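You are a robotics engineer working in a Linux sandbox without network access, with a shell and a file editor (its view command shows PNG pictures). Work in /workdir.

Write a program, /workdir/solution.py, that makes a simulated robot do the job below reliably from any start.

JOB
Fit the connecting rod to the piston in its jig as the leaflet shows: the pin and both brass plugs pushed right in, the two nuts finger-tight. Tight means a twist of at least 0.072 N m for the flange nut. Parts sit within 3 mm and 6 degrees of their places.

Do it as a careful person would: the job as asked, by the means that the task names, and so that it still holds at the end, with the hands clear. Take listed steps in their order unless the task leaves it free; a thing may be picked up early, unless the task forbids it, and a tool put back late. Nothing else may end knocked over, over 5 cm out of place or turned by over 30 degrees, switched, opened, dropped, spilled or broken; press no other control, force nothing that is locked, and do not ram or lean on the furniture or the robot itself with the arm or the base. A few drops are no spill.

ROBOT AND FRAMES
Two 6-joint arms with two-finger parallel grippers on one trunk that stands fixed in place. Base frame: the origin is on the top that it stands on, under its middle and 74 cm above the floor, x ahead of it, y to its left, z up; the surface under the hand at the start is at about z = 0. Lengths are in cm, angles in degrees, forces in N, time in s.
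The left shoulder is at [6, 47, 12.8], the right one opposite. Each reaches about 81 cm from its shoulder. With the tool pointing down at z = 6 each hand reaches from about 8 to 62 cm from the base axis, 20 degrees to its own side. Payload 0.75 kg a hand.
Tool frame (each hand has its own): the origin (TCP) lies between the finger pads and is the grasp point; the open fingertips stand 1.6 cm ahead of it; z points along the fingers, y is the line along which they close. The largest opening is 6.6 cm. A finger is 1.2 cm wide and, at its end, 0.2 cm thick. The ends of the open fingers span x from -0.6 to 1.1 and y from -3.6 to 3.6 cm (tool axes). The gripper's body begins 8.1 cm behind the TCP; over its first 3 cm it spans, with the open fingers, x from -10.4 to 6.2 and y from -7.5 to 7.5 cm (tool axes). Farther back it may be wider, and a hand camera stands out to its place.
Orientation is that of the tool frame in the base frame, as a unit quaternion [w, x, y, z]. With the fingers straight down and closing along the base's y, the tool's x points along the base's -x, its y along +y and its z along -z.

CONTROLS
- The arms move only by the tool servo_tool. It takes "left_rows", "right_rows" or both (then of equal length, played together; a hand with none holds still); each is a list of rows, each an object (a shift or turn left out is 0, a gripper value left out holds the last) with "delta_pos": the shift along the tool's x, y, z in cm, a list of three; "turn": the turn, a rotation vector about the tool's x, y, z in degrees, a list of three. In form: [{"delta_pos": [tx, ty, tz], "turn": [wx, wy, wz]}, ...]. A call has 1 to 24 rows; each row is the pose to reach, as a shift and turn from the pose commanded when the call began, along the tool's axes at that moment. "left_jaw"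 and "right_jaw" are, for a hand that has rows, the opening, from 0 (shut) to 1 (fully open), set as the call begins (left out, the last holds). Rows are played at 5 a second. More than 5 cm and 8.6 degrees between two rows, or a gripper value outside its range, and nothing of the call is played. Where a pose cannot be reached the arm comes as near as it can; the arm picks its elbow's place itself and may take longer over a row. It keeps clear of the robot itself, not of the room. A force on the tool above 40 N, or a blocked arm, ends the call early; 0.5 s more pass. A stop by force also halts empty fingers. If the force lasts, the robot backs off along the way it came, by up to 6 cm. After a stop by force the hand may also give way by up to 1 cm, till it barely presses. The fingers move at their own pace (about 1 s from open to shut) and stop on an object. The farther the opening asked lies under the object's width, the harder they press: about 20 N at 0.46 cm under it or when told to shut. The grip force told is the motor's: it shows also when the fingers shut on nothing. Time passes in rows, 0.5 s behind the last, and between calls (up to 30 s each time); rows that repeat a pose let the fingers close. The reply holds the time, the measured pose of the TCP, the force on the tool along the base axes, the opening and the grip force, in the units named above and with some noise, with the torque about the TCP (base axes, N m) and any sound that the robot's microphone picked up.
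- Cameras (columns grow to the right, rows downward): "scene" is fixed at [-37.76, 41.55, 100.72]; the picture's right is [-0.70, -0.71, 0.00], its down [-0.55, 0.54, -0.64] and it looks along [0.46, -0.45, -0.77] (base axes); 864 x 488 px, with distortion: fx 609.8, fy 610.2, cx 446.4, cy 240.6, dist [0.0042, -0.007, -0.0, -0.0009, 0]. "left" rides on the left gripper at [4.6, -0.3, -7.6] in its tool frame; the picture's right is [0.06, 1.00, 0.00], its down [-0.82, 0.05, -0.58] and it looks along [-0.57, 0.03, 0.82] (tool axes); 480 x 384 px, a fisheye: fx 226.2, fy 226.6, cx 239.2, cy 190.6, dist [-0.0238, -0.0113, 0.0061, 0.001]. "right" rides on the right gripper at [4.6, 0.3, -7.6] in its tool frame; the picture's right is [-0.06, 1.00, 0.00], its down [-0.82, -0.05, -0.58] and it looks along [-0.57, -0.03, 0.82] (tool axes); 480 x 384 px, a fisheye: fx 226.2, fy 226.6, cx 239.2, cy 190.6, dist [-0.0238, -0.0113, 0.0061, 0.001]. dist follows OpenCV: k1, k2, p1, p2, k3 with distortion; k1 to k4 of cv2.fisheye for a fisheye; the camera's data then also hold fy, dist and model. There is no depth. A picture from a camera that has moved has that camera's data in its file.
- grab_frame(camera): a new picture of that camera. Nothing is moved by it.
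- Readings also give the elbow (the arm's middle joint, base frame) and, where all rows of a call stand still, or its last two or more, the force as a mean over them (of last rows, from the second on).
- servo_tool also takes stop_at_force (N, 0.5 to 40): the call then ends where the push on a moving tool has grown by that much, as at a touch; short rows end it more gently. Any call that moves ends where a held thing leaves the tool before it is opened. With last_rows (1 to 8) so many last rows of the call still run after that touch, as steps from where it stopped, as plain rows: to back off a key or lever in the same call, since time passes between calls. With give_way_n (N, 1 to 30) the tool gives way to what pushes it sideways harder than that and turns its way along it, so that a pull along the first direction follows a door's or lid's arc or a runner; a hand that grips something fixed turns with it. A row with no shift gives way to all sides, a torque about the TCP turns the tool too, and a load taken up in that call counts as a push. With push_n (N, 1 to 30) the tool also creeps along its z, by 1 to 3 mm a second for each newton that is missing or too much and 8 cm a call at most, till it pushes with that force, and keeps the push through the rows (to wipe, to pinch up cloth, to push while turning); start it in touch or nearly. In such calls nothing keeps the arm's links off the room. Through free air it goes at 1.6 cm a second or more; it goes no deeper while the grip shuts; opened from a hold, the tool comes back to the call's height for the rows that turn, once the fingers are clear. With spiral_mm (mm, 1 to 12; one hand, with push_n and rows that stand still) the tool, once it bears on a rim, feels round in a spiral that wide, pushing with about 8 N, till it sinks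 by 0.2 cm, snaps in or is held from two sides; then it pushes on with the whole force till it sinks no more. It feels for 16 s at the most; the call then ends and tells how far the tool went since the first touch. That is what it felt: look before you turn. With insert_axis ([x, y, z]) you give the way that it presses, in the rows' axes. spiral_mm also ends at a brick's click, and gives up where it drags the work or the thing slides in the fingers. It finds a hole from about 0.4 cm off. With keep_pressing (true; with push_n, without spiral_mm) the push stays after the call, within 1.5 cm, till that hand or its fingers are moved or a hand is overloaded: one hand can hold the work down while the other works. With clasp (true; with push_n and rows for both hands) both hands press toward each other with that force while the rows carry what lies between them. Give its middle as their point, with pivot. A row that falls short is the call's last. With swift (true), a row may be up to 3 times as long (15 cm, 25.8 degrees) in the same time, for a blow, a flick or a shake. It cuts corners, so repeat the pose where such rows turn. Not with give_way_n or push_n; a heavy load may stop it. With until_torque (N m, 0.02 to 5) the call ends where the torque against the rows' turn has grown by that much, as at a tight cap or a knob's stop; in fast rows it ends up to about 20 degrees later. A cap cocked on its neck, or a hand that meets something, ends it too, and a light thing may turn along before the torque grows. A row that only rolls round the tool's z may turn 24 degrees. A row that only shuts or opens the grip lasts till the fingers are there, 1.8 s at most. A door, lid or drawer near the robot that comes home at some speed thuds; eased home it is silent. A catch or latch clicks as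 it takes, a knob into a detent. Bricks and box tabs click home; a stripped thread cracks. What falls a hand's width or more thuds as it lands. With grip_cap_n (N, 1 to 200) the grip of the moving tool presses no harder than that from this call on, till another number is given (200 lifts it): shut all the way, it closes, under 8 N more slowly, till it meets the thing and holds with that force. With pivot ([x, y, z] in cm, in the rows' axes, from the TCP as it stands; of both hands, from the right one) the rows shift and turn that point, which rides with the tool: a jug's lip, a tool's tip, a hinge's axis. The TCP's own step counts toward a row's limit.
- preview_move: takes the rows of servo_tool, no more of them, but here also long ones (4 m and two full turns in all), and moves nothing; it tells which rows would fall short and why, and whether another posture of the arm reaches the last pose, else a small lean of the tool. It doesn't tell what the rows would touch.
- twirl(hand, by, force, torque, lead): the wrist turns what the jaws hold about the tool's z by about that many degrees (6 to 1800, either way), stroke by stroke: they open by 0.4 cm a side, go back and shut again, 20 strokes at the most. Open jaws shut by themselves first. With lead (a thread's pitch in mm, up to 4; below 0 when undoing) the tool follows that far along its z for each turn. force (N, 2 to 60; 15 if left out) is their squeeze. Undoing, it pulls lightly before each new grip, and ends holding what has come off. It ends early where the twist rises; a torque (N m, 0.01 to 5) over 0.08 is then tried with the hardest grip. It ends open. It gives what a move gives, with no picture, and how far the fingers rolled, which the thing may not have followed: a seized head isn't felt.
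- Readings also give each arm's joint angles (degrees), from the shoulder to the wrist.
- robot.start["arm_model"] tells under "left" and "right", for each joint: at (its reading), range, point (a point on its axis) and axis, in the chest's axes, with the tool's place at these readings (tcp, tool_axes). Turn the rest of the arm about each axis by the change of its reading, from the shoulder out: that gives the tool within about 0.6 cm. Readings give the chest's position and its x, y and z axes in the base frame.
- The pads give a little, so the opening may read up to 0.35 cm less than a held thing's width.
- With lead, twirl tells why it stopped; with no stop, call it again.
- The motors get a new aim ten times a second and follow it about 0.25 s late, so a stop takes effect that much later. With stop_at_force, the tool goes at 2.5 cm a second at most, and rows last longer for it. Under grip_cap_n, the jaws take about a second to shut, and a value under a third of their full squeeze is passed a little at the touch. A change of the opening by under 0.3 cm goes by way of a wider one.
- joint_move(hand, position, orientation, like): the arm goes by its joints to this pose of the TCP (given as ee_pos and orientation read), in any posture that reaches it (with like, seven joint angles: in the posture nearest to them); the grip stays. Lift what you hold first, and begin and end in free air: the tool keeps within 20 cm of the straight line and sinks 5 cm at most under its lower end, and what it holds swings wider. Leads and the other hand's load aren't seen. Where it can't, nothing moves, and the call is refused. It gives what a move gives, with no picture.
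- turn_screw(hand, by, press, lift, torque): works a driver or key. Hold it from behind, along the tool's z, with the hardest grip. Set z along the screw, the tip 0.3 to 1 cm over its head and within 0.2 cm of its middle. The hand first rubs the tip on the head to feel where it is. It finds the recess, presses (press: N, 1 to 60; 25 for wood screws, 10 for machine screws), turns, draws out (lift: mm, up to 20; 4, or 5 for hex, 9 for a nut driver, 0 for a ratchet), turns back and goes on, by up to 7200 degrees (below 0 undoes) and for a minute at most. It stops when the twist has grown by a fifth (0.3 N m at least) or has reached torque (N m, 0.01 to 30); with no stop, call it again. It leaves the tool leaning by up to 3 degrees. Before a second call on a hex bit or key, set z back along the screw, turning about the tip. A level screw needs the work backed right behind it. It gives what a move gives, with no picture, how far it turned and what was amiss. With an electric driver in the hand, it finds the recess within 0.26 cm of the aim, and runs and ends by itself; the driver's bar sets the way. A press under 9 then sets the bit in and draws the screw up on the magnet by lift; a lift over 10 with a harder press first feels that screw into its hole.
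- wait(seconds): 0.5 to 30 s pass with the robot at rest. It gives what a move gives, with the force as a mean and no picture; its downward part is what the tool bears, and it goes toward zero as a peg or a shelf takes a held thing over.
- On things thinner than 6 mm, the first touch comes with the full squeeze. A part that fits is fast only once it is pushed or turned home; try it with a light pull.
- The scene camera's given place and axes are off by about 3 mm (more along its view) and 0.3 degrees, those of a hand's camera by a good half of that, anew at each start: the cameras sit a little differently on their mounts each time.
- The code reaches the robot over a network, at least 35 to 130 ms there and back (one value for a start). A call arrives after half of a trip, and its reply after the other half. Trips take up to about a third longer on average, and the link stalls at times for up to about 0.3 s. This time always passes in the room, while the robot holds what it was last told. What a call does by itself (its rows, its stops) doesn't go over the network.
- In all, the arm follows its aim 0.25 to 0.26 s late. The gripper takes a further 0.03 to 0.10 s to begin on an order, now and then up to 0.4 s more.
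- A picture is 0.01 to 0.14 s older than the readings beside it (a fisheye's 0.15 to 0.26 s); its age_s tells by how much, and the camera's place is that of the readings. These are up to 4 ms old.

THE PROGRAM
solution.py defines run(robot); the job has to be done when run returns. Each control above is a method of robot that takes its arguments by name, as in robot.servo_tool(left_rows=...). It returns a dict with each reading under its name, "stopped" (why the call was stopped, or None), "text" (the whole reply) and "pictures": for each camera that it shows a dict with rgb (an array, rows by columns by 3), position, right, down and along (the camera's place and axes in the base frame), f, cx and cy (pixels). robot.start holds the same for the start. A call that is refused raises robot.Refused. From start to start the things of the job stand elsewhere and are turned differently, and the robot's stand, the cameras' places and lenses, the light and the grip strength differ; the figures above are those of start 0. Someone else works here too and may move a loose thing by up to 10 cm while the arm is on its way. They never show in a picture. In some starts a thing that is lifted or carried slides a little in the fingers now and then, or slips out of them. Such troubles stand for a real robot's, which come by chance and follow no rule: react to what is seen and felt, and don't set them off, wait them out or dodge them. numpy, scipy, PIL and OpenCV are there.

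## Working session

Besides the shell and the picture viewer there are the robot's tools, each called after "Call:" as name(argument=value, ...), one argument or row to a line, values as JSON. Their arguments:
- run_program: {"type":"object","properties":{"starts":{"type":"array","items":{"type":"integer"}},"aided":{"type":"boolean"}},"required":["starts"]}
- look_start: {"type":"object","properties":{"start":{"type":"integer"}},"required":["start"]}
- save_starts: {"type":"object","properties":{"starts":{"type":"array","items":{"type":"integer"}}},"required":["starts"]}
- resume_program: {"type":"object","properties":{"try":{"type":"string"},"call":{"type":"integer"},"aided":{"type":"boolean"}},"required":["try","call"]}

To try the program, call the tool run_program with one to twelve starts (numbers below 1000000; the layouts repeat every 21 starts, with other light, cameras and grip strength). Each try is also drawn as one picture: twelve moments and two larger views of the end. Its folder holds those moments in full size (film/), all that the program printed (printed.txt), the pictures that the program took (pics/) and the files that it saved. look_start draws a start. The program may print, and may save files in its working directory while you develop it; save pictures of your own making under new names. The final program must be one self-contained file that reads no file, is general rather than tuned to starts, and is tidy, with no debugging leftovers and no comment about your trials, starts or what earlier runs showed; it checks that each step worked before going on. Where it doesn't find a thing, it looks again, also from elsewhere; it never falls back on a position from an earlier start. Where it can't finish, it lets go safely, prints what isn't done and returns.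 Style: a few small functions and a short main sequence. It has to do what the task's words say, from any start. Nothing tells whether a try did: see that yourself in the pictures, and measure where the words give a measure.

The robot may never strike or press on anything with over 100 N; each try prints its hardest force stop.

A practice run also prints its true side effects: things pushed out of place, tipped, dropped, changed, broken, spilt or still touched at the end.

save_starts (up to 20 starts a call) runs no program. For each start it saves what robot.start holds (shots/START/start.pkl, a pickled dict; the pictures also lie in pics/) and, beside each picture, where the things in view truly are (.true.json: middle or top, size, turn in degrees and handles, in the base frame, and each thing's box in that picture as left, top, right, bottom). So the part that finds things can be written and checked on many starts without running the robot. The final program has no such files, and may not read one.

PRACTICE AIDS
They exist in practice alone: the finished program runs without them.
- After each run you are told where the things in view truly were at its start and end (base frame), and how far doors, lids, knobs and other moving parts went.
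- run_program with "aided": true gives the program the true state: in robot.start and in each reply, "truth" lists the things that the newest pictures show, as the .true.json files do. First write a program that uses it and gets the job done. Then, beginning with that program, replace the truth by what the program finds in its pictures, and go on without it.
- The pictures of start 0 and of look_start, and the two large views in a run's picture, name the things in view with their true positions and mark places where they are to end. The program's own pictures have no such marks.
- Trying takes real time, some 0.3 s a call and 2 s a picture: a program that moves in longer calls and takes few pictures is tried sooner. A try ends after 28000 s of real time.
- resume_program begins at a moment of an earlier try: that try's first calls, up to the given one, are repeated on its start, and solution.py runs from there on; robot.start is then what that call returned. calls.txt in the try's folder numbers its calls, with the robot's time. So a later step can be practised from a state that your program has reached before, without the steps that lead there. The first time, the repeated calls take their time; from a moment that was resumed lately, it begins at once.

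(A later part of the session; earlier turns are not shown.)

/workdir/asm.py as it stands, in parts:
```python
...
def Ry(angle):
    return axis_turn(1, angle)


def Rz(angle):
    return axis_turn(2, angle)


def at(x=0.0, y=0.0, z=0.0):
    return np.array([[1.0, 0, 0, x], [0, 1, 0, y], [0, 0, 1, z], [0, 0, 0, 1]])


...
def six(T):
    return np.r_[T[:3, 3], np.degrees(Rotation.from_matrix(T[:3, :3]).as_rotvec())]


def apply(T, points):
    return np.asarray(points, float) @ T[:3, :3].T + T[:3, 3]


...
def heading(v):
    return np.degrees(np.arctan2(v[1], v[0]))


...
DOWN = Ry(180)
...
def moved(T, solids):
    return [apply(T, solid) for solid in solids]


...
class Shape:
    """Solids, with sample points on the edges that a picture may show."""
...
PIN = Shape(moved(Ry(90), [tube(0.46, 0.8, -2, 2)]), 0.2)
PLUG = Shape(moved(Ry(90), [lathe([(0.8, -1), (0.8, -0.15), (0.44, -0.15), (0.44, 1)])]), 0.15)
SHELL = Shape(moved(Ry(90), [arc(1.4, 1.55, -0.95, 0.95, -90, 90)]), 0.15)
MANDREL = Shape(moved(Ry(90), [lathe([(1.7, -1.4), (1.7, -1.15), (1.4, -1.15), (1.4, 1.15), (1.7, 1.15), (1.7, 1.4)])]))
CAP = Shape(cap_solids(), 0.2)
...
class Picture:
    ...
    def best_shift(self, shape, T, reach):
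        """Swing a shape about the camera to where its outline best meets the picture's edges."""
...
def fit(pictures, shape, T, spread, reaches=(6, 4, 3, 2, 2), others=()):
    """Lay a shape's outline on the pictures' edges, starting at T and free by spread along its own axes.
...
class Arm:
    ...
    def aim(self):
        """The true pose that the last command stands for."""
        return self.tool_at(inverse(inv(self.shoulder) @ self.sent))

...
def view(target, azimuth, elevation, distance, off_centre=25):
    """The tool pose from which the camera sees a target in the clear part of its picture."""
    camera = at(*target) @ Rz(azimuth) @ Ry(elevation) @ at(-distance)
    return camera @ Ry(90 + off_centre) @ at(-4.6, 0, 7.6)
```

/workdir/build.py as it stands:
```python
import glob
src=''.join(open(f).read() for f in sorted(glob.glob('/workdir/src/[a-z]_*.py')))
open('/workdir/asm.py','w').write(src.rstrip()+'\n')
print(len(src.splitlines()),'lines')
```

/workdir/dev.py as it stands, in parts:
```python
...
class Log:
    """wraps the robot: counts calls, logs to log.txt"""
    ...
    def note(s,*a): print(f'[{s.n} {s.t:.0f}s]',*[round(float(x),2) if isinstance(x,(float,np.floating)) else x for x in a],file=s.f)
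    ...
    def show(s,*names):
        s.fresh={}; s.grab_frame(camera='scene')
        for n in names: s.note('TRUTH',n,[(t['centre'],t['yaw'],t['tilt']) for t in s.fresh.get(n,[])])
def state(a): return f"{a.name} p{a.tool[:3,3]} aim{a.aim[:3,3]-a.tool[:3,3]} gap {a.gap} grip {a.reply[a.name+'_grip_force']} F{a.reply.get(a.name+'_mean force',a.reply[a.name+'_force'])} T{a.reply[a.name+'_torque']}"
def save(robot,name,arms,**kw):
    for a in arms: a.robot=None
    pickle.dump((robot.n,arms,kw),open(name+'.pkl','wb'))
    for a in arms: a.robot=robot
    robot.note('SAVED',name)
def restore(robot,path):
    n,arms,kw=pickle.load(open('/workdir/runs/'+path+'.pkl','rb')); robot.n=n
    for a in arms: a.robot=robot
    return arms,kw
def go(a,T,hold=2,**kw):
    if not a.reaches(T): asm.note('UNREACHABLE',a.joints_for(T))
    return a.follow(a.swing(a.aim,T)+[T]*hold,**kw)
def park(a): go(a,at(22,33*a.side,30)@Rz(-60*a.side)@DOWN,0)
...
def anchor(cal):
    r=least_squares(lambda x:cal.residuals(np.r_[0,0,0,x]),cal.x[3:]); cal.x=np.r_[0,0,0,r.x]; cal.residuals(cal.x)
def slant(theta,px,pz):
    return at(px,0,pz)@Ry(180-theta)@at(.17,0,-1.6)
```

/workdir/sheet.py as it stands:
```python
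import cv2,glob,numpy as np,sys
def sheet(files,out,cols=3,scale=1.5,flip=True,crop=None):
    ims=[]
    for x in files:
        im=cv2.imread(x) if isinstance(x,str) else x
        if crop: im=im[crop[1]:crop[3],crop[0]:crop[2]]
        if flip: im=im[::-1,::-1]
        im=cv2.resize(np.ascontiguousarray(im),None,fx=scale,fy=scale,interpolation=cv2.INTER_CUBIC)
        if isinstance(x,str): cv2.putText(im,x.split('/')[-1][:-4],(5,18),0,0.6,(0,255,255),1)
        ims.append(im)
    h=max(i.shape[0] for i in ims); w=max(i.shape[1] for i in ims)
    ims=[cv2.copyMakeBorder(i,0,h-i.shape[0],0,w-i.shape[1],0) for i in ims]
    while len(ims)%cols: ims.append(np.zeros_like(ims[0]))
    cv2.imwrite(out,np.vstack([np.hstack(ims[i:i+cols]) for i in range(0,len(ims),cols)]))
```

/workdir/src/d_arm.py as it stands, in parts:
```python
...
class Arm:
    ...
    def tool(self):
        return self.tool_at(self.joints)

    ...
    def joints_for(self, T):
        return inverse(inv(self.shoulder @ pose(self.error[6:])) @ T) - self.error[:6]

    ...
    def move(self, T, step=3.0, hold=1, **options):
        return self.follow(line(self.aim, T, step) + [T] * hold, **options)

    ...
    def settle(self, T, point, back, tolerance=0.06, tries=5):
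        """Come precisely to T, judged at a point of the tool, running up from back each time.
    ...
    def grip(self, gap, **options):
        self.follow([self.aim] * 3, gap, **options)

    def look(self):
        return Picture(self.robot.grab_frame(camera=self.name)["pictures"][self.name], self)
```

View /workdir/tmp/a.png

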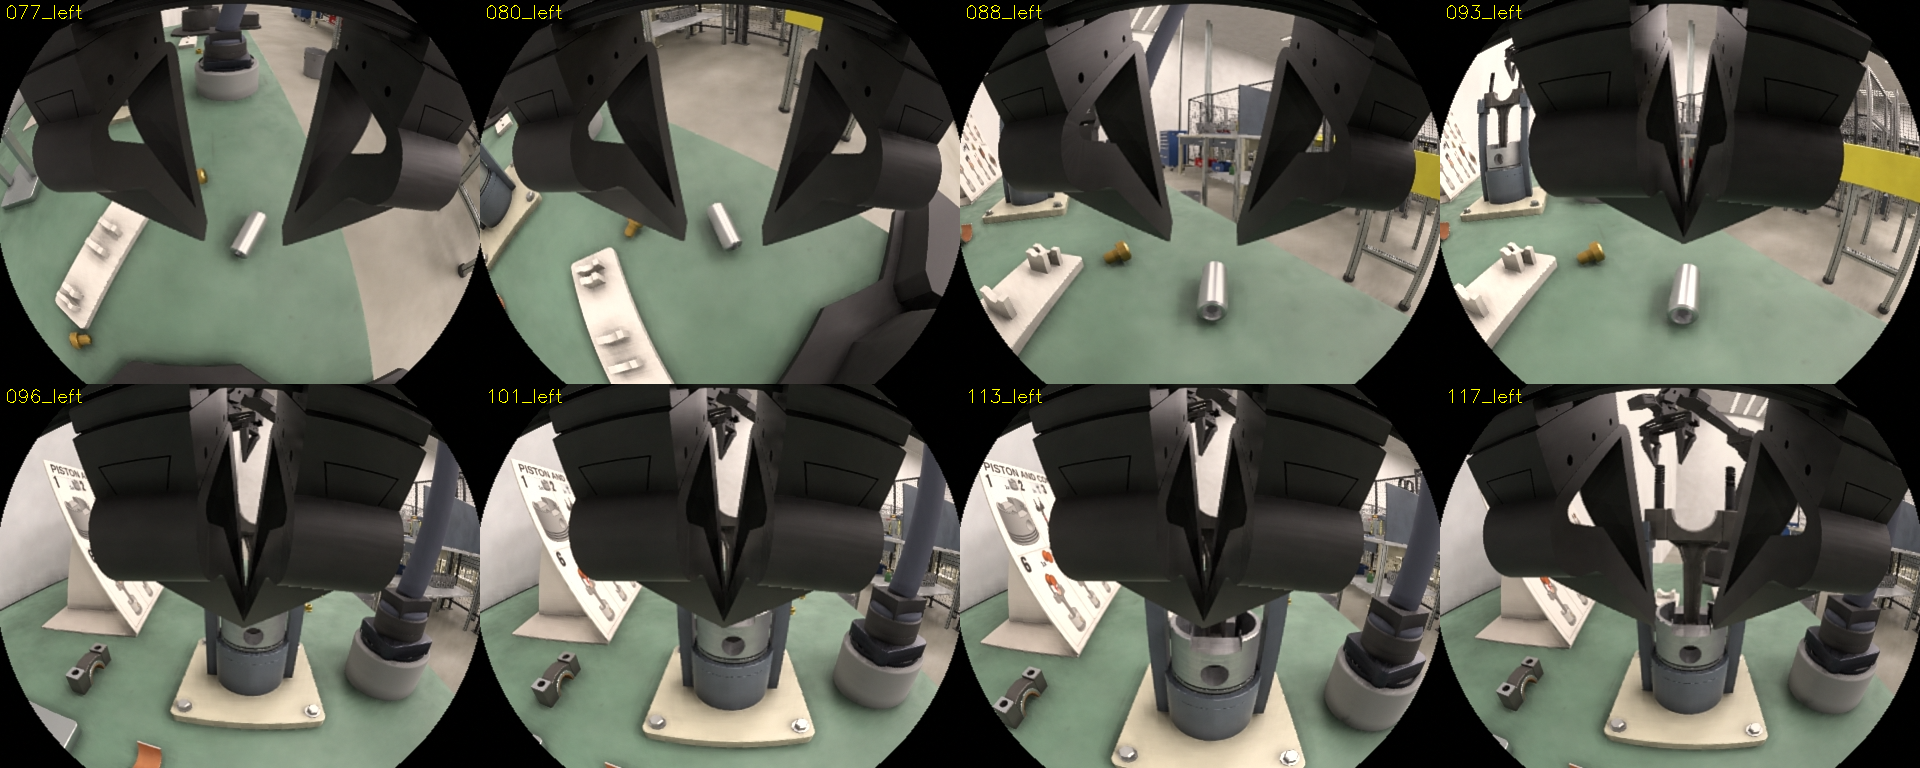

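```bash
cd /workdir && cat > solution.py <<'E'
import sys; sys.path.insert(0,'/workdir')
from dev import *
def run(robot):
    robot=Log(robot); note=robot.note
    arms,kw=restore(robot,'014_start9/rodin'); cal=kw['cal']; anchor(cal); L,R=arms; J=cal.jig; pics=[]
    O=at(0,26.3,.8)@Rz(57); G=slant(40,-.6,-.05)
    go(L,at(z=14)@O@G,gap=3.0); go(L,at(z=4)@O@G); pics.append(L.look())
    O,sc,_=fit(pics,PIN,pics[0].best_shift(PIN,O,12),[.5,.5,.01,.01,.01,5]); O[2,3]=.8; O=at(*O[:3,3])@Rz(heading(O[:,0])); O,sc,_=fit(pics,PIN,O,[.5,.5,.01,.01,.01,5]); note('pin',six(O),sc)
    A=L.settle(at(z=2)@O@G,[0,0,1.6],[.5,0,1.5],.1); pics.append(L.look())
    L.move(at(z=-2)@A,.7,2); note(state(L),six(inv(O@G)@L.tool)); L.grip(0); note(state(L),six(inv(O@G)@L.tool)); G=inv(O)@L.tool; pics.append(L.look())
    L.move(at(z=14)@A,2,2); note(state(L)); robot.show('gudgeon pin'); note('believed',(L.tool@inv(G))[:3,3]); pics.append(L.look())
    goal=J@at(z=7.2); tip=apply(inv(G),[2,0,0])
    go(L,at(0,5,10)@goal@at(-5.5)@G); L.move(at(0,2,1)@goal@at(-5.5)@G,2,2); pics.append(L.look())
    A=L.settle(goal@at(-5.4)@G,tip,[.6,1.3,.6]); pics.append(L.look()); robot.show('gudgeon pin'); note(L.joints)
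    save(robot,'pinover',arms,cal=cal,A=A,goal=goal,G=G,pics=pics)
    for d in (.4,.8,1.2,1.6,2,2.4,2.8,3.1):
        L.move(at(0,-d,0)@A,.4,2); note(d,state(L),apply(inv(goal)@L.tool,tip))
    robot.show('gudgeon pin'); pics.append(L.look()); L.grip(2.6); L.move(at(0,1,1)@A,1.5); robot.show('gudgeon pin','piston','connecting rod'); pics.append(L.look())
    save(robot,'pinin',arms,cal=cal,pics=pics)
E
cat > v.py <<'E'
import glob,sys
from sheet import sheet
run,pat,n=sys.argv[1],sys.argv[2],sys.argv[3]
f=sorted(glob.glob(f'runs/{run}*/pics/*{pat}.png')); f=[x for x in f if 'scene' not in x or pat=='scene']
f=eval('f['+n+']')
if len(sys.argv)>4: sheet(f,'tmp/a.png',4,2,True,[120,40,360,260])
else: sheet(f,'tmp/a.png',4,1,True)
E
```

```text
(no output)
```

Call:
resume_program(
  try="014_start9",
  call=60,
  aided=true,
)

```text
start 9: the program ran to its end; ended at 144 s after 38 calls; force stops 0; side effects: none; picture: runs/016_start9/film.png
truly, at the start (base frame, cm): connecting rod middle [34.3, 15.5, 9.0], turned -84.0 degrees; gudgeon pin middle [-0.1, 26.3, 0.8], turned 57.0 degrees; pin plug middle [4.4, 19.7, 0.7], turned -175.0 degrees; pin plug middle [15.5, 35.8, 0.7], turned 19.0 degrees; rod shell middle [23.0, 12.1, 0.8], turned -3.0 degrees; setting mandrel middle [27.4, -31.1, 1.7], turned 60.0 degrees; rod cap middle [33.4, 3.4, 1.1], turned -176.0 degrees; flange nut middle [5.6, -19.4, 0.5], turned -69.0 degrees; flange nut middle [1.1, -27.4, 0.5], turned 114.0 degrees; piston middle [16.0, 0.0, 7.1], turned -90.0 degrees; rod holder middle [34.3, 15.5, 6.1], turned -84.0 degrees; leaflet middle [45.2, -24.9, 13.3], turned -79.0 degrees; mandrel holder middle [21.0, -24.0, 1.1], turned -90.0 degrees; pin holder middle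 [13.2, 26.0, 1.1], turned -118.0 degrees; blue bench bin middle [59.0, 47.0, 3.8], turned -87.0 degrees; nut holder middle [9.0, -29.0, 0.9], turned -90.0 degrees
truly, at the end (base frame, cm): connecting rod middle [16.0, 0.0, 13.3], turned -90.0 degrees; gudgeon pin middle [16.0, 2.2, 7.2], turned -90.0 degrees; pin plug middle [4.4, 19.7, 0.7], turned -175.0 degrees; pin plug middle [15.5, 35.8, 0.7], turned 19.0 degrees; rod shell middle [23.0, 12.1, 0.8], turned -3.0 degrees; setting mandrel middle [27.4, -31.1, 1.7], turned 60.0 degrees; rod cap middle [33.4, 3.4, 1.1], turned -176.0 degrees; flange nut middle [5.6, -19.4, 0.5], turned -69.0 degrees; flange nut middle [1.1, -27.4, 0.5], turned 114.0 degrees; piston middle [16.0, 0.0, 7.1], turned -90.0 degrees; pin holder middle [13.2, 26.0, 1.1], turned -118.0 degrees; rod holder middle [34.1, 15.7, 6.1], turned -84.0 degrees; mandrel holder middle [21.0, -24.0, 1.1], turned -90.0 degrees; leaflet middle [45.2, -24.9, 13.3], turned -79.0 degrees; nut holder middle [9.0, -29.0, 0.9], turned -90.0 degrees
```

```bash
cd /workdir && cat runs/016_start9/log.txt; python v.py 016 left -8:
```

```text
[63 95s] pin [-0.06 26.3   0.8   0.   -0.   56.97] 0.46
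[64 98s] settle [-0.44  0.18  0.15] [-0.59  0.35  0.67]
[65 100s] settle [-0.13  0.08 -0.07] [ 0.14 -0.11 -0.05]
[66 102s] settle [ 0.02 -0.09 -0.03] [-0.14  0.26 -0.17]
[68 104s] left p[-1.11 24.77  1.88] aim[-0.42  0.28  0.09] gap 2.99 grip 0.0 F[-0.27, -0.08, 0.66] T[0.01, 0.01, -0.04] [ 0.06  0.05 -0.07  0.31  0.07 -0.09]
[69 105s] left p[-1.1  24.81  1.82] aim[-0.43  0.25  0.15] gap 1.5 grip 25.7 F[-0.21, -0.29, 2.02] T[0.03, -0.01, -0.01] [ 0.07  0.06 -0.    0.22  0.01 -0.05]
[71 108s] left p[-1.26 25.02 17.11] aim[-0.27  0.04  0.86] gap 1.5 grip 26.0 F[-0.28, -0.11, -1.73] T[-0.06, 0.05, 0.03]
[72 108s] TRUTH gudgeon pin [([-0.3, 26.5, 16.1], 57.0, 1)]
[72 108s] believed [-0.23 26.54 16.12]
[78 120s] settle [-0.29 -0.48  0.38] [ 0.45 -0.54 -0.27]
[79 122s] settle [-0.    0.04 -0.08] [0.04 0.01 0.  ]
[80 124s] settle [ 0.01 -0.07  0.05] [ 0.04 -0.1   0.25]
[81 126s] settle [0.06 0.14 0.01] [-0.28 -0.05 -0.39]
[82 128s] settle [-0.04 -0.08 -0.04] [-0.04  0.03  0.03]
[84 128s] TRUTH gudgeon pin [([16.0, 5.3, 7.2], -90.0, 0)]
[84 128s] [-65.87  -0.78 130.59 -55.69  21.28  69.82]
[84 128s] SAVED pinover
[85 130s] 0.4 left p[16.07  6.82  8.31] aim[-0.26 -0.4   0.24] gap 1.49 grip 26.5 F[-0.79, 2.18, -0.45] T[0.03, -0.01, 0.0] [-3.    0.03  0.09]
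[86 132s] 0.8 left p[16.09  6.46  8.3 ] aim[-0.27 -0.44  0.26] gap 1.49 grip 26.2 F[-0.35, 2.19, -0.35] T[-0.03, 0.0, -0.02] [-2.64  0.04  0.09]
[87 133s] 1.2 left p[16.08  5.95  8.3 ] aim[-0.26 -0.33  0.25] gap 1.49 grip 26.0 F[-0.86, 2.28, -0.28] T[0.0, -0.04, 0.0] [-2.13  0.03  0.07]
[88 134s] 1.6 left p[16.05  5.61  8.29] aim[-0.23 -0.39  0.26] gap 1.49 grip 25.9 F[-0.65, 2.29, -0.21] T[0.04, 0.01, -0.01] [-1.8  -0.01  0.07]
[89 136s] 2 left p[16.07  5.23  8.3 ] aim[-0.26 -0.41  0.26] gap 1.49 grip 26.1 F[-0.67, 2.4, -0.68] T[0.03, -0.02, -0.02] [-1.42  0.02  0.07]
[90 137s] 2.4 left p[16.08  4.85  8.29] aim[-0.26 -0.43  0.26] gap 1.49 grip 26.3 F[-0.67, 2.18, 0.06] T[0.01, 0.01, -0.06] [-1.04  0.03  0.07]
[91 139s] 2.8 left p[16.08  4.43  8.3 ] aim[-0.26 -0.4   0.25] gap 1.49 grip 26.2 F[-0.61, 2.36, -0.22] T[0.04, -0.03, -0.03] [-0.61  0.02  0.08]
[92 140s] 3.1 left p[16.07  4.17  8.3 ] aim[-0.25 -0.45  0.25] gap 1.49 grip 26.5 F[-0.62, 2.11, -0.38] T[0.04, 0.04, -0.04] [-0.35  0.01  0.07]
[93 140s] TRUTH gudgeon pin [([16.0, 2.2, 7.2], -90.0, 0)]
[97 143s] TRUTH gudgeon pin [([16.0, 2.2, 7.2], -90.0, 1)]
[97 143s] TRUTH piston [([16.0, 0.0, 7.1], -90.0, 0)]
[97 143s] TRUTH connecting rod [([16.0, 0.0, 13.3], -90.0, 0)]
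[98 143s] SAVED pinin
```

View /workdir/tmp/a.png

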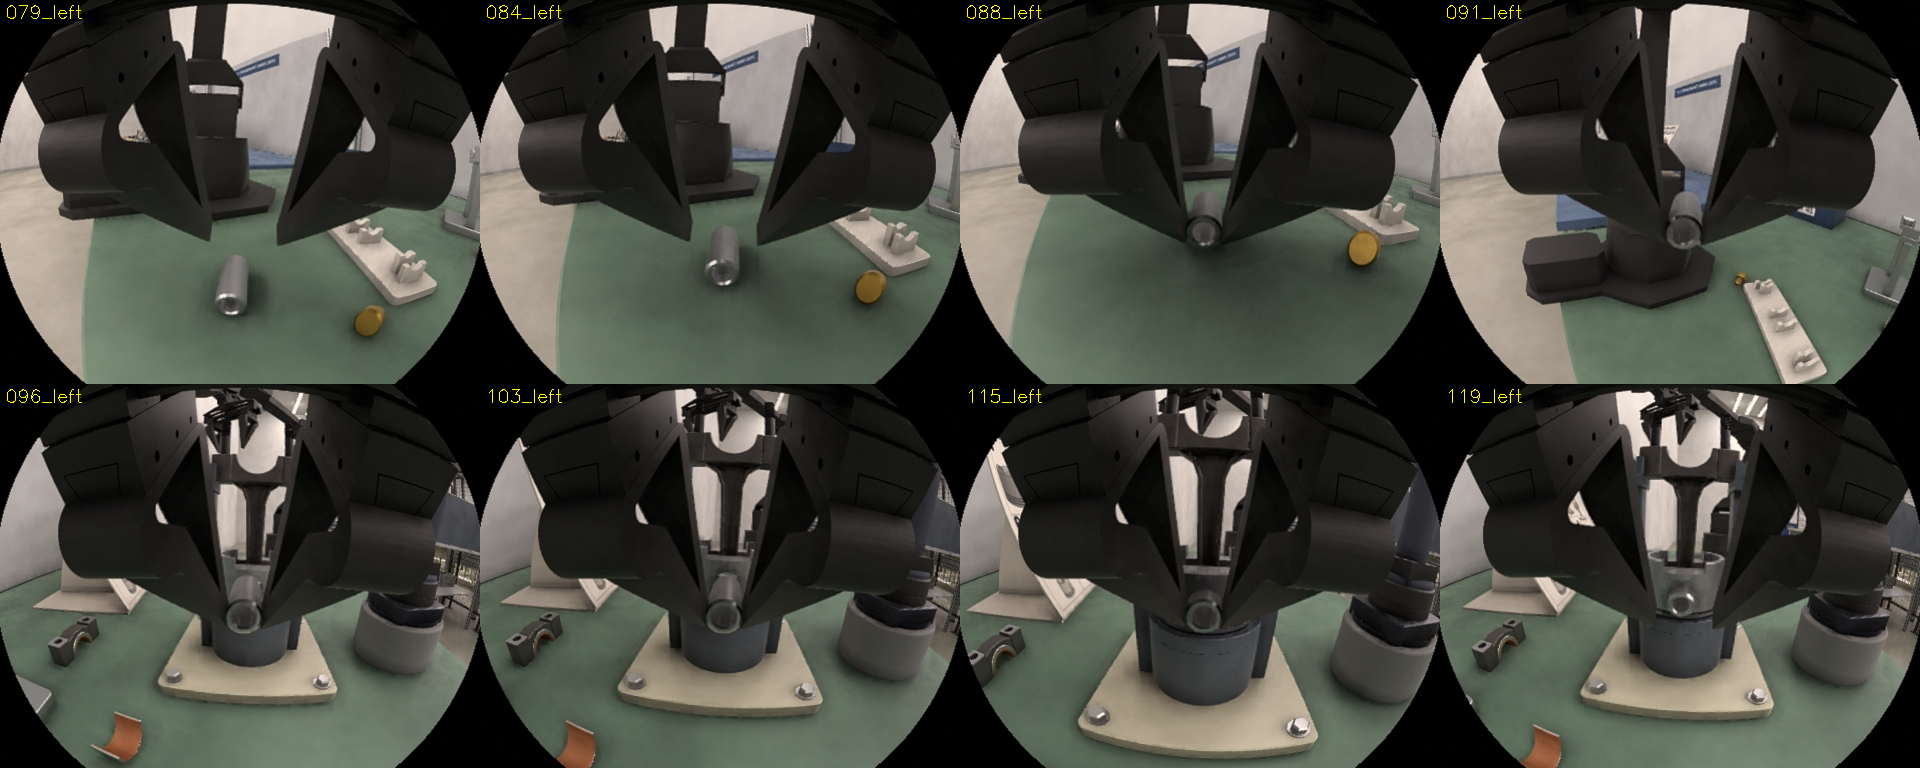

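```bash
cd /workdir && cat >> dev.py <<'E'
def locate(a,shape,rests,xy,azs,pics,dist=17,el=65):
    ps=[]
    for az in azs:
        go(a,view([*xy,.7],az,el,dist)); ps.append(a.look())
    pics+=ps; best=[]
    for rest in rests:
        for yaw in range(0,360,30):
            T=at(*xy)@Rz(yaw); sh=Shape(moved(rest,shape.solids),.15) if yaw==0 else sh
            T,sc,_=fit(ps,sh,T,[.3,.3,.01,.01,.01,15],(5,4,3,2)); best.append((sc,T@rest))
    best.sort(key=lambda b:-b[0]); asm.note('locate',[(round(b[0],2),round(heading(b[1][:,0]))) for b in best[:6]],six(best[0][1]))
    return best[0][1]
def pick(robot,a,O,G,gap,pics,lift=12,**kw):
    note=robot.note; note('pick joints',a.joints_for(O@G))
    go(a,at(z=10)@O@G,0,gap=gap); a.move(at(z=3.5)@O@G,2,0)
    A=a.settle(at(z=2)@O@G,[0,0,1.6],[.5,0,1.5],.1,4); pics.append(a.look())
    a.move(at(z=-2)@A,.7,2); a.grip(0,**kw); note(state(a),six(inv(O@G)@a.tool)); G=inv(O)@a.tool
    a.move(at(z=lift)@A,2,2); note(state(a)); pics.append(a.look()); return G
E
cat > solution.py <<'E'
import sys; sys.path.insert(0,'/workdir')
from dev import *
def run(robot):
    robot=Log(robot); note=robot.note
    arms,kw=restore(robot,'016_start9/pinin'); cal=kw['cal']; L,R=arms; J=cal.jig; pics=[]
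    goal=J@at(z=7.2); P=slant(40,0,-.2); tip=[-.17,0,1.6]
    L.move(goal@at(-5.5)@P); L.grip(0); A=L.settle(goal@at(-5)@P,tip,[.6,1.3,.6],.1,3)
    for d in (.8,1.4,2,2.3,2.6):
        L.move(at(0,-d,0)@A,.4,2); note(d,state(L),apply(inv(goal)@L.tool,tip))
    L.move(at(0,1,0)@A,1); robot.show('gudgeon pin'); L.grip(6.6); pics.append(L.look()); L.move(at(0,6,12)@A)
    O=locate(L,PLUG,[at(z=.7)@Ry(20)],(4.4,19.7),(-60,-110),pics)
    G=pick(robot,L,O,slant(40,-.4,-.3),3.0,pics,16); robot.show('pin plug'); note('believed',six(L.tool@inv(G)))
    tip=apply(inv(G),[1,0,0])
    go(L,at(0,5,10)@goal@at(-4.5)@G); L.move(at(0,2,1)@goal@at(-4.5)@G,2,2)
    A=L.settle(goal@at(-4.4)@G,tip,[.6,1.3,.6]); pics.append(L.look()); robot.show('pin plug'); note(L.joints)
    save(robot,'plugover',arms,cal=cal,A=A,goal=goal,G=G,pics=pics)
    for d in (.4,.8,1.1,1.4,1.7,2,2.3):
        L.move(at(0,-d,0)@A,.4,2); note(d,state(L),apply(inv(goal)@L.tool,tip))
    robot.show('gudgeon pin','pin plug'); pics.append(L.look()); L.grip(2.6); L.move(at(0,1,1)@A,1.5); robot.show('gudgeon pin','pin plug'); pics.append(L.look())
    tip=[-.17,0,1.6]; L.move(goal@at(-5.5)@P); L.grip(0); A=L.settle(goal@at(-4.2)@P,tip,[.6,1.3,.6],.1,3)
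    for d in (.6,1,1.4,1.8,2.2):
        L.move(at(0,-d,0)@A,.4,2); note(d,state(L),apply(inv(goal)@L.tool,tip)); robot.show('gudgeon pin','pin plug')
    L.move(at(0,1,0)@A,1); L.grip(6.6); pics.append(L.look()); L.move(at(0,6,12)@A)
    save(robot,'plugin',arms,cal=cal,pics=pics)
E
```

```text
(no output)
```

Call:
resume_program(
  try="016_start9",
  call=98,
  aided=true,
)

```text
start 9: the program ran to its end; ended at 237 s after 68 calls; force stops 0; side effects: none; picture: runs/017_start9/film.png
truly, at the start (base frame, cm): connecting rod middle [34.3, 15.5, 9.0], turned -84.0 degrees; gudgeon pin middle [-0.1, 26.3, 0.8], turned 57.0 degrees; pin plug middle [4.4, 19.7, 0.7], turned -175.0 degrees; pin plug middle [15.5, 35.8, 0.7], turned 19.0 degrees; rod shell middle [23.0, 12.1, 0.8], turned -3.0 degrees; setting mandrel middle [27.4, -31.1, 1.7], turned 60.0 degrees; rod cap middle [33.4, 3.4, 1.1], turned -176.0 degrees; flange nut middle [5.6, -19.4, 0.5], turned -69.0 degrees; flange nut middle [1.1, -27.4, 0.5], turned 114.0 degrees; piston middle [16.0, 0.0, 7.1], turned -90.0 degrees; rod holder middle [34.3, 15.5, 6.1], turned -84.0 degrees; leaflet middle [45.2, -24.9, 13.3], turned -79.0 degrees; mandrel holder middle [21.0, -24.0, 1.1], turned -90.0 degrees; pin holder middle [13.2, 26.0, 1.1], turned -118.0 degrees; blue bench bin middle [59.0, 47.0, 3.8], turned -87.0 degrees; nut holder middle [9.0, -29.0, 0.9], turned -90.0 degrees
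truly, at the end (base frame, cm): connecting rod middle [16.0, 0.0, 13.3], turned -90.0 degrees; pin plug middle [16.0, 1.3, 7.2], turned 90.0 degrees; pin plug middle [15.5, 35.8, 0.7], turned 19.0 degrees; rod shell middle [23.0, 12.1, 0.8], turned -3.0 degrees; setting mandrel middle [27.4, -31.1, 1.7], turned 60.0 degrees; rod cap middle [33.4, 3.4, 1.1], turned -176.0 degrees; flange nut middle [5.6, -19.4, 0.5], turned -69.0 degrees; flange nut middle [1.1, -27.4, 0.5], turned 114.0 degrees; piston middle [16.0, 0.0, 7.1], turned -90.0 degrees; pin holder middle [13.2, 26.0, 1.1], turned -118.0 degrees; rod holder middle [34.1, 15.7, 6.1], turned -84.0 degrees; mandrel holder middle [21.0, -24.0, 1.1], turned -90.0 degrees; nut holder middle [9.0, -29.0, 0.9], turned -90.0 degrees; leaflet middle [45.2, -24.9, 13.3], turned -79.0 degrees
```

```bash
cd /workdir && cat runs/017_start9/log.txt; python v.py 017 left -8: z
```

```text
[101 148s] settle [-0.33 -0.35  0.17] [ 0.61 -0.56 -0.45]
[102 150s] settle [ 0.06 -0.06  0.05] [-0.05  0.02 -0.28]
[103 152s] 0.8 left p[16.    5.42  8.07] aim[-0.31 -0.4   0.2 ] gap 0.0 grip 20.2 F[-0.59, 2.56, 0.22] T[0.05, 0.06, -0.01] [-4.26 -0.   -0.25]
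[104 154s] 1.4 left p[16.01  4.75  8.08] aim[-0.33 -0.32  0.19] gap 0.0 grip 20.2 F[-0.64, 2.33, -0.26] T[0.02, -0.04, -0.01] [-3.59  0.01 -0.24]
[105 155s] 2 left p[16.03  4.18  8.04] aim[-0.35 -0.36  0.23] gap 0.0 grip 20.3 F[-0.53, 2.49, -0.04] T[-0.03, -0.03, 0.01] [-3.03  0.03 -0.28]
[106 156s] 2.3 left p[16.07  3.89  8.02] aim[-0.39 -0.36  0.25] gap 0.0 grip 20.4 F[-0.44, 2.42, 0.47] T[-0.04, -0.02, 0.04] [-2.73  0.07 -0.3 ]
[107 158s] 2.6 left p[16.07  3.61  8.  ] aim[-0.39 -0.38  0.27] gap 0.0 grip 20.5 F[-0.69, 4.53, 1.36] T[-0.02, -0.05, 0.02] [-2.45  0.07 -0.32]
[109 159s] TRUTH gudgeon pin [([16.0, 0.7, 7.2], -90.0, 3)]
[116 169s] locate [(np.float64(0.37), 3), (np.float64(0.37), 4), (np.float64(0.29), -128), (np.float64(0.28), -17), (np.float64(0.28), -134), (np.float64(0.25), 179)] [ 4.36 19.68  0.7  -0.53 20.    3.01]
[116 169s] pick joints [-106.06    3.58  131.9    18.12   56.51 -122.81]
[119 177s] settle [-0.52  0.22 -0.12] [-0.02  0.87  0.41]
[120 179s] settle [0.05 0.02 0.07] [-0.19  0.01 -0.28]
[123 182s] left p[ 3.2  19.66  1.88] aim[-0.52  0.18  0.01] gap 1.44 grip 26.1 F[-0.24, -0.79, 1.68] T[0.04, -0.04, 0.0] [ 0.02  0.04  0.12  0.15 -0.27  0.34]
[124 186s] left p[ 2.93 19.91 19.03] aim[-0.25 -0.07  0.86] gap 1.44 grip 25.8 F[0.0, -0.08, -1.27] T[-0.06, 0.0, 0.0]
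[126 186s] TRUTH pin plug [([4.1, 19.9, 17.8], -174.0, 18), ([15.5, 35.8, 0.7], 19.0, 20)]
[126 186s] believed [ 4.1  19.97 17.85  0.61 19.65  3.9 ]
[129 194s] settle [-0.25 -0.41  0.39] [ 0.22 -0.59 -0.27]
[130 196s] settle [-0.02 -0.09 -0.07] [-0.06  0.02  0.13]
[131 198s] settle [0.05 0.13 0.03] [ 0.28  0.02 -0.54]
[132 200s] settle [-0.04  0.06 -0.15] [0.07 0.13 0.25]
[133 202s] settle [ 0.02 -0.06 -0.01] [-0.29 -0.18 -0.04]
[135 202s] TRUTH pin plug [([16.0, 4.3, 7.2], 91.0, 12), ([15.5, 35.8, 0.7], 19.0, 20)]
[135 202s] [-66.82   1.68 128.29 -55.7   20.75  69.62]
[135 202s] SAVED plugover
[136 204s] 0.4 left p[16.07  5.61  7.89] aim[-0.29 -0.43  0.26] gap 1.44 grip 26.0 F[-0.62, 2.23, -0.11] T[-0.03, 0.07, -0.05] [-3.11  0.02 -0.03]
[137 206s] 0.8 left p[15.97  5.25  7.84] aim[-0.19 -0.48  0.31] gap 1.44 grip 26.0 F[-0.31, 2.52, 0.1] T[-0.01, 0.05, -0.05] [-2.75 -0.09 -0.08]
[138 207s] 1.1 left p[16.03  4.92  7.84] aim[-0.24 -0.45  0.3 ] gap 1.44 grip 25.9 F[-0.35, 2.41, 0.29] T[0.04, 0.02, -0.06] [-2.42 -0.03 -0.07]
[139 208s] 1.4 left p[16.01  4.64  7.84] aim[-0.22 -0.47  0.31] gap 1.44 grip 25.5 F[-0.1, 2.89, 0.88] T[0.03, 0.01, -0.05] [-2.14 -0.04 -0.08]
[140 210s] 1.7 left p[16.05  4.31  7.86] aim[-0.26 -0.44  0.29] gap 1.44 grip 25.7 F[-0.69, 2.65, 0.55] T[0.01, -0.01, 0.0] [-1.82 -0.   -0.06]
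[141 211s] 2 left p[16.02  4.13  7.87] aim[-0.24 -0.56  0.28] gap 1.44 grip 25.9 F[-1.14, 7.6, 2.67] T[0.02, -0.01, 0.03] [-1.63 -0.03 -0.05]
[142 212s] 2.3 left p[16.01  3.99  7.92] aim[-0.23 -0.71  0.23] gap 1.44 grip 25.5 F[-2.95, 17.19, 8.91] T[0.06, -0.03, 0.0] [-1.49 -0.04 -0.  ]
[143 212s] TRUTH gudgeon pin [([16.0, 0.6, 7.2], -90.0, 3)]
[143 212s] TRUTH pin plug [([16.0, 2.4, 7.2], 91.0, 11), ([15.5, 35.8, 0.7], 19.0, 20)]
[147 215s] TRUTH gudgeon pin [([16.0, 0.6, 7.2], -90.0, 3)]
[147 215s] TRUTH pin plug [([16.0, 2.8, 7.1], 91.0, 12), ([15.5, 35.8, 0.7], 19.0, 20)]
[151 220s] settle [-0.24 -0.47  0.3 ] [ 0.44 -0.58 -0.22]
[152 222s] settle [ 0.    0.04 -0.08] [-0.03  0.12 -0.27]
[153 224s] 0.6 left p[16.08  4.79  8.06] aim[-0.31 -0.49  0.35] gap 0.01 grip 18.2 F[-0.38, 2.59, 0.17] T[0.02, 0.05, -0.08] [-3.63  0.08 -0.26]
[154 224s] TRUTH gudgeon pin [([16.0, 0.5, 7.2], -90.0, 3)]
[154 224s] TRUTH pin plug [([16.0, 2.5, 7.1], 90.0, 8), ([15.5, 35.8, 0.7], 19.0, 20)]
[155 226s] 1 left p[16.12  4.25  8.08] aim[-0.35 -0.35  0.33] gap 0.01 grip 18.2 F[-0.58, 2.33, 0.02] T[0.01, -0.05, -0.03] [-3.09  0.13 -0.24]
[156 226s] TRUTH gudgeon pin [([16.0, 0.2, 7.2], -90.0, 3)]
[156 226s] TRUTH pin plug [([16.0, 2.0, 7.2], 90.0, 8), ([15.5, 35.8, 0.7], 19.0, 20)]
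[157 227s] 1.4 left p[16.22  3.94  8.13] aim[-0.45 -0.45  0.27] gap 0.01 grip 18.1 F[-0.52, 2.35, 0.0] T[0.01, -0.02, 0.0] [-2.79  0.23 -0.18]
[158 227s] TRUTH gudgeon pin [([16.0, -0.1, 7.2], -90.0, 3)]
[158 227s] TRUTH pin plug [([16.0, 1.7, 7.2], 90.0, 8), ([15.5, 35.8, 0.7], 19.0, 20)]
[159 229s] 1.8 left p[16.12  3.59  7.98] aim[-0.35 -0.5   0.43] gap 0.01 grip 17.8 F[-0.74, 4.26, -0.2] T[-0.01, -0.03, 0.01] [-2.44  0.12 -0.34]
[160 229s] TRUTH gudgeon pin [([16.0, -0.4, 7.2], -90.0, 3)]
[160 229s] TRUTH pin plug [([16.0, 1.4, 7.2], 90.0, 8), ([15.5, 35.8, 0.7], 19.0, 20)]
[161 230s] 2.2 left p[16.12  3.58  7.97] aim[-0.34 -0.88  0.43] gap 0.01 grip 18.0 F[-1.92, 16.43, 5.48] T[-0.09, -0.05, 0.08] [-2.43  0.12 -0.35]
[162 230s] TRUTH gudgeon pin [([16.0, -0.4, 7.2], -90.0, 3)]
[162 230s] TRUTH pin plug [([16.0, 1.3, 7.2], 90.0, 8), ([15.5, 35.8, 0.7], 19.0, 20)]
[166 236s] SAVED plugin
```

View /workdir/tmp/a.png

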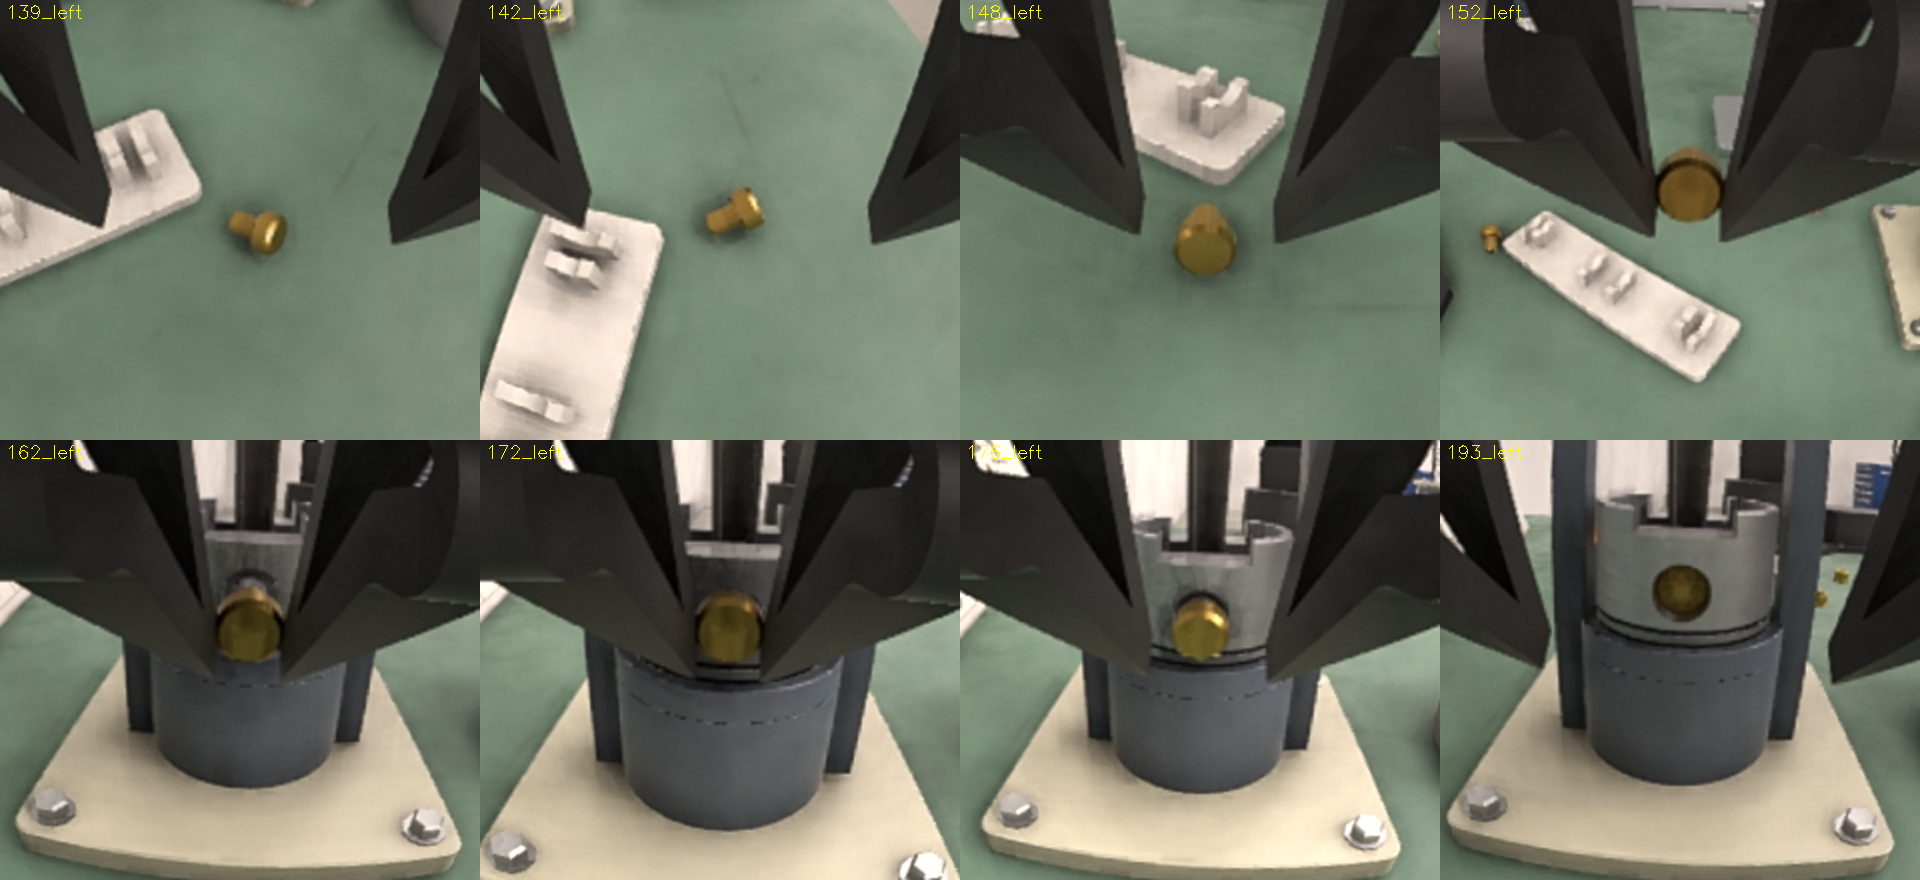

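```bash
cd /workdir
cat >> dev.py <<'E'
def top(y,z,theta=0): return at(0,y,z)@Rz(90)@Ry(180-theta)@at(-.315,0,-1.6)
def nearest(a,Ts,G): return min(Ts,key=lambda T:abs(a.joints_for(T@G)[5]))
def put(robot,a,goal,G,hover,zs,name,pics,gap,**kw):
    note=robot.note
    go(a,at(z=hover+2.5)@goal@G,0)
    A=a.settle(at(z=hover)@goal@G,inv(G)[:3,3],[.7,0,1.3]); pics.append(a.look()); robot.show(name)
    for z in zs:
        a.move(at(z=z-hover)@A,.5,2); note(z,state(a),six(inv(goal)@a.tool@inv(G)))
    robot.show(name)
    if gap: a.grip(gap); a.move(at(z=3)@A,1.5,2); robot.show(name); pics.append(a.look())
    return A
E
cat > solution.py <<'E'
import sys; sys.path.insert(0,'/workdir')
from dev import *
def run(robot):
    robot=Log(robot); note=robot.note
    arms,kw=restore(robot,'017_start9/plugin'); cal=kw['cal']; L,R=arms; J=cal.jig; pics=[]
    goals=[J@at(z=17.2)@Rz(a) for a in (0,180)]
    go(L,at(22,20,26)@DOWN)
    O=locate(L,SHELL,[at(z=1.55)],(23,12.1),(-60,-110),pics,19); G=top(.85,-1.25); O=nearest(L,[O,O@Rz(180)],G)
    G=pick(robot,L,O,G,3.2,pics,22); robot.show('rod shell'); note('believed',six(L.tool@inv(G)))
    put(robot,L,nearest(L,goals,G),G,1.8,[1,.6,.3,.1],'rod shell',pics,3); park(L); L.grip(6.6)
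    save(robot,'shell',arms,cal=cal,pics=pics)
    O=locate(R,MANDREL,[at(z=1.7)],(27.4,-31.1),(30,70),pics,19); G=top(0,-.6); O=nearest(R,[O,O@Rz(180)],G)
    G=pick(robot,R,O,G,4.4,pics,22); robot.show('setting mandrel'); note('believed',six(R.tool@inv(G)))
    put(robot,R,nearest(R,goals,G),G,2.2,[1.5,.8,.3,0,-.3],'setting mandrel',pics,4); robot.show('rod shell'); park(R); R.grip(6.6)
    save(robot,'mandrel',arms,cal=cal,pics=pics)
    O=locate(L,CAP,[at()],(33.4,3.4),(-90,-110),pics,22,70); G=top(0,1.2); O=nearest(L,[O,O@Rz(180)],G)
    G=pick(robot,L,O,G,3.4,pics,18); robot.show('rod cap'); note('believed',six(L.tool@inv(G))); go(L,at(18,10,26)@L.aim@inv(at(*L.aim[:3,3])) if 0 else at(22,10,26)@DOWN)
    put(robot,L,nearest(L,goals,G),G,3.8,[3.2,2.8,2.2,1.5,.7],'rod cap',pics,3); robot.show('rod shell','setting mandrel'); park(L); L.grip(6.6)
    save(robot,'cap',arms,cal=cal,pics=pics)
E
```

```text
(no output)
```

Call:
resume_program(
  try="017_start9",
  call=166,
  aided=true,
)

```text
start 9: the program ran to its end; ended at 399 s after 110 calls; force stops 0; side effects: none; picture: runs/018_start9/film.png
truly, at the start (base frame, cm): connecting rod middle [34.3, 15.5, 9.0], turned -84.0 degrees; gudgeon pin middle [-0.1, 26.3, 0.8], turned 57.0 degrees; pin plug middle [4.4, 19.7, 0.7], turned -175.0 degrees; pin plug middle [15.5, 35.8, 0.7], turned 19.0 degrees; rod shell middle [23.0, 12.1, 0.8], turned -3.0 degrees; setting mandrel middle [27.4, -31.1, 1.7], turned 60.0 degrees; rod cap middle [33.4, 3.4, 1.1], turned -176.0 degrees; flange nut middle [5.6, -19.4, 0.5], turned -69.0 degrees; flange nut middle [1.1, -27.4, 0.5], turned 114.0 degrees; piston middle [16.0, 0.0, 7.1], turned -90.0 degrees; rod holder middle [34.3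, 15.5, 6.1], turned -84.0 degrees; leaflet middle [45.2, -24.9, 13.3], turned -79.0 degrees; mandrel holder middle [21.0, -24.0, 1.1], turned -90.0 degrees; pin holder middle [13.2, 26.0, 1.1], turned -118.0 degrees; blue bench bin middle [59.0, 47.0, 3.8], turned -87.0 degrees; nut holder middle [9.0, -29.0, 0.9], turned -90.0 degrees
truly, at the end (base frame, cm): connecting rod middle [16.0, 0.0, 13.3], turned -90.0 degrees; pin plug middle [15.5, 35.8, 0.7], turned 19.0 degrees; rod shell middle [16.0, 0.0, 16.4], turned 90.0 degrees; setting mandrel middle [16.0, 0.0, 17.2], turned 90.0 degrees; rod cap middle [32.8, 3.7, 1.1], turned -177.0 degrees; flange nut middle [5.6, -19.4, 0.5], turned -69.0 degrees; flange nut middle [1.1, -27.4, 0.5], turned 114.0 degrees; mandrel holder middle [21.0, -24.0, 1.1], turned -90.0 degrees; pin holder middle [13.2, 26.0, 1.1], turned -118.0 degrees; leaflet middle [45.2, -24.9, 13.3], turned -79.0 degrees; nut holder middle [9.0, -29.0, 0.9], turned -90.0 degrees; rod holder middle [34.1, 15.7, 6.1], turned -84.0 degrees; piston middle [16.0, 0.0, 7.1], turned -90.0 degrees
```

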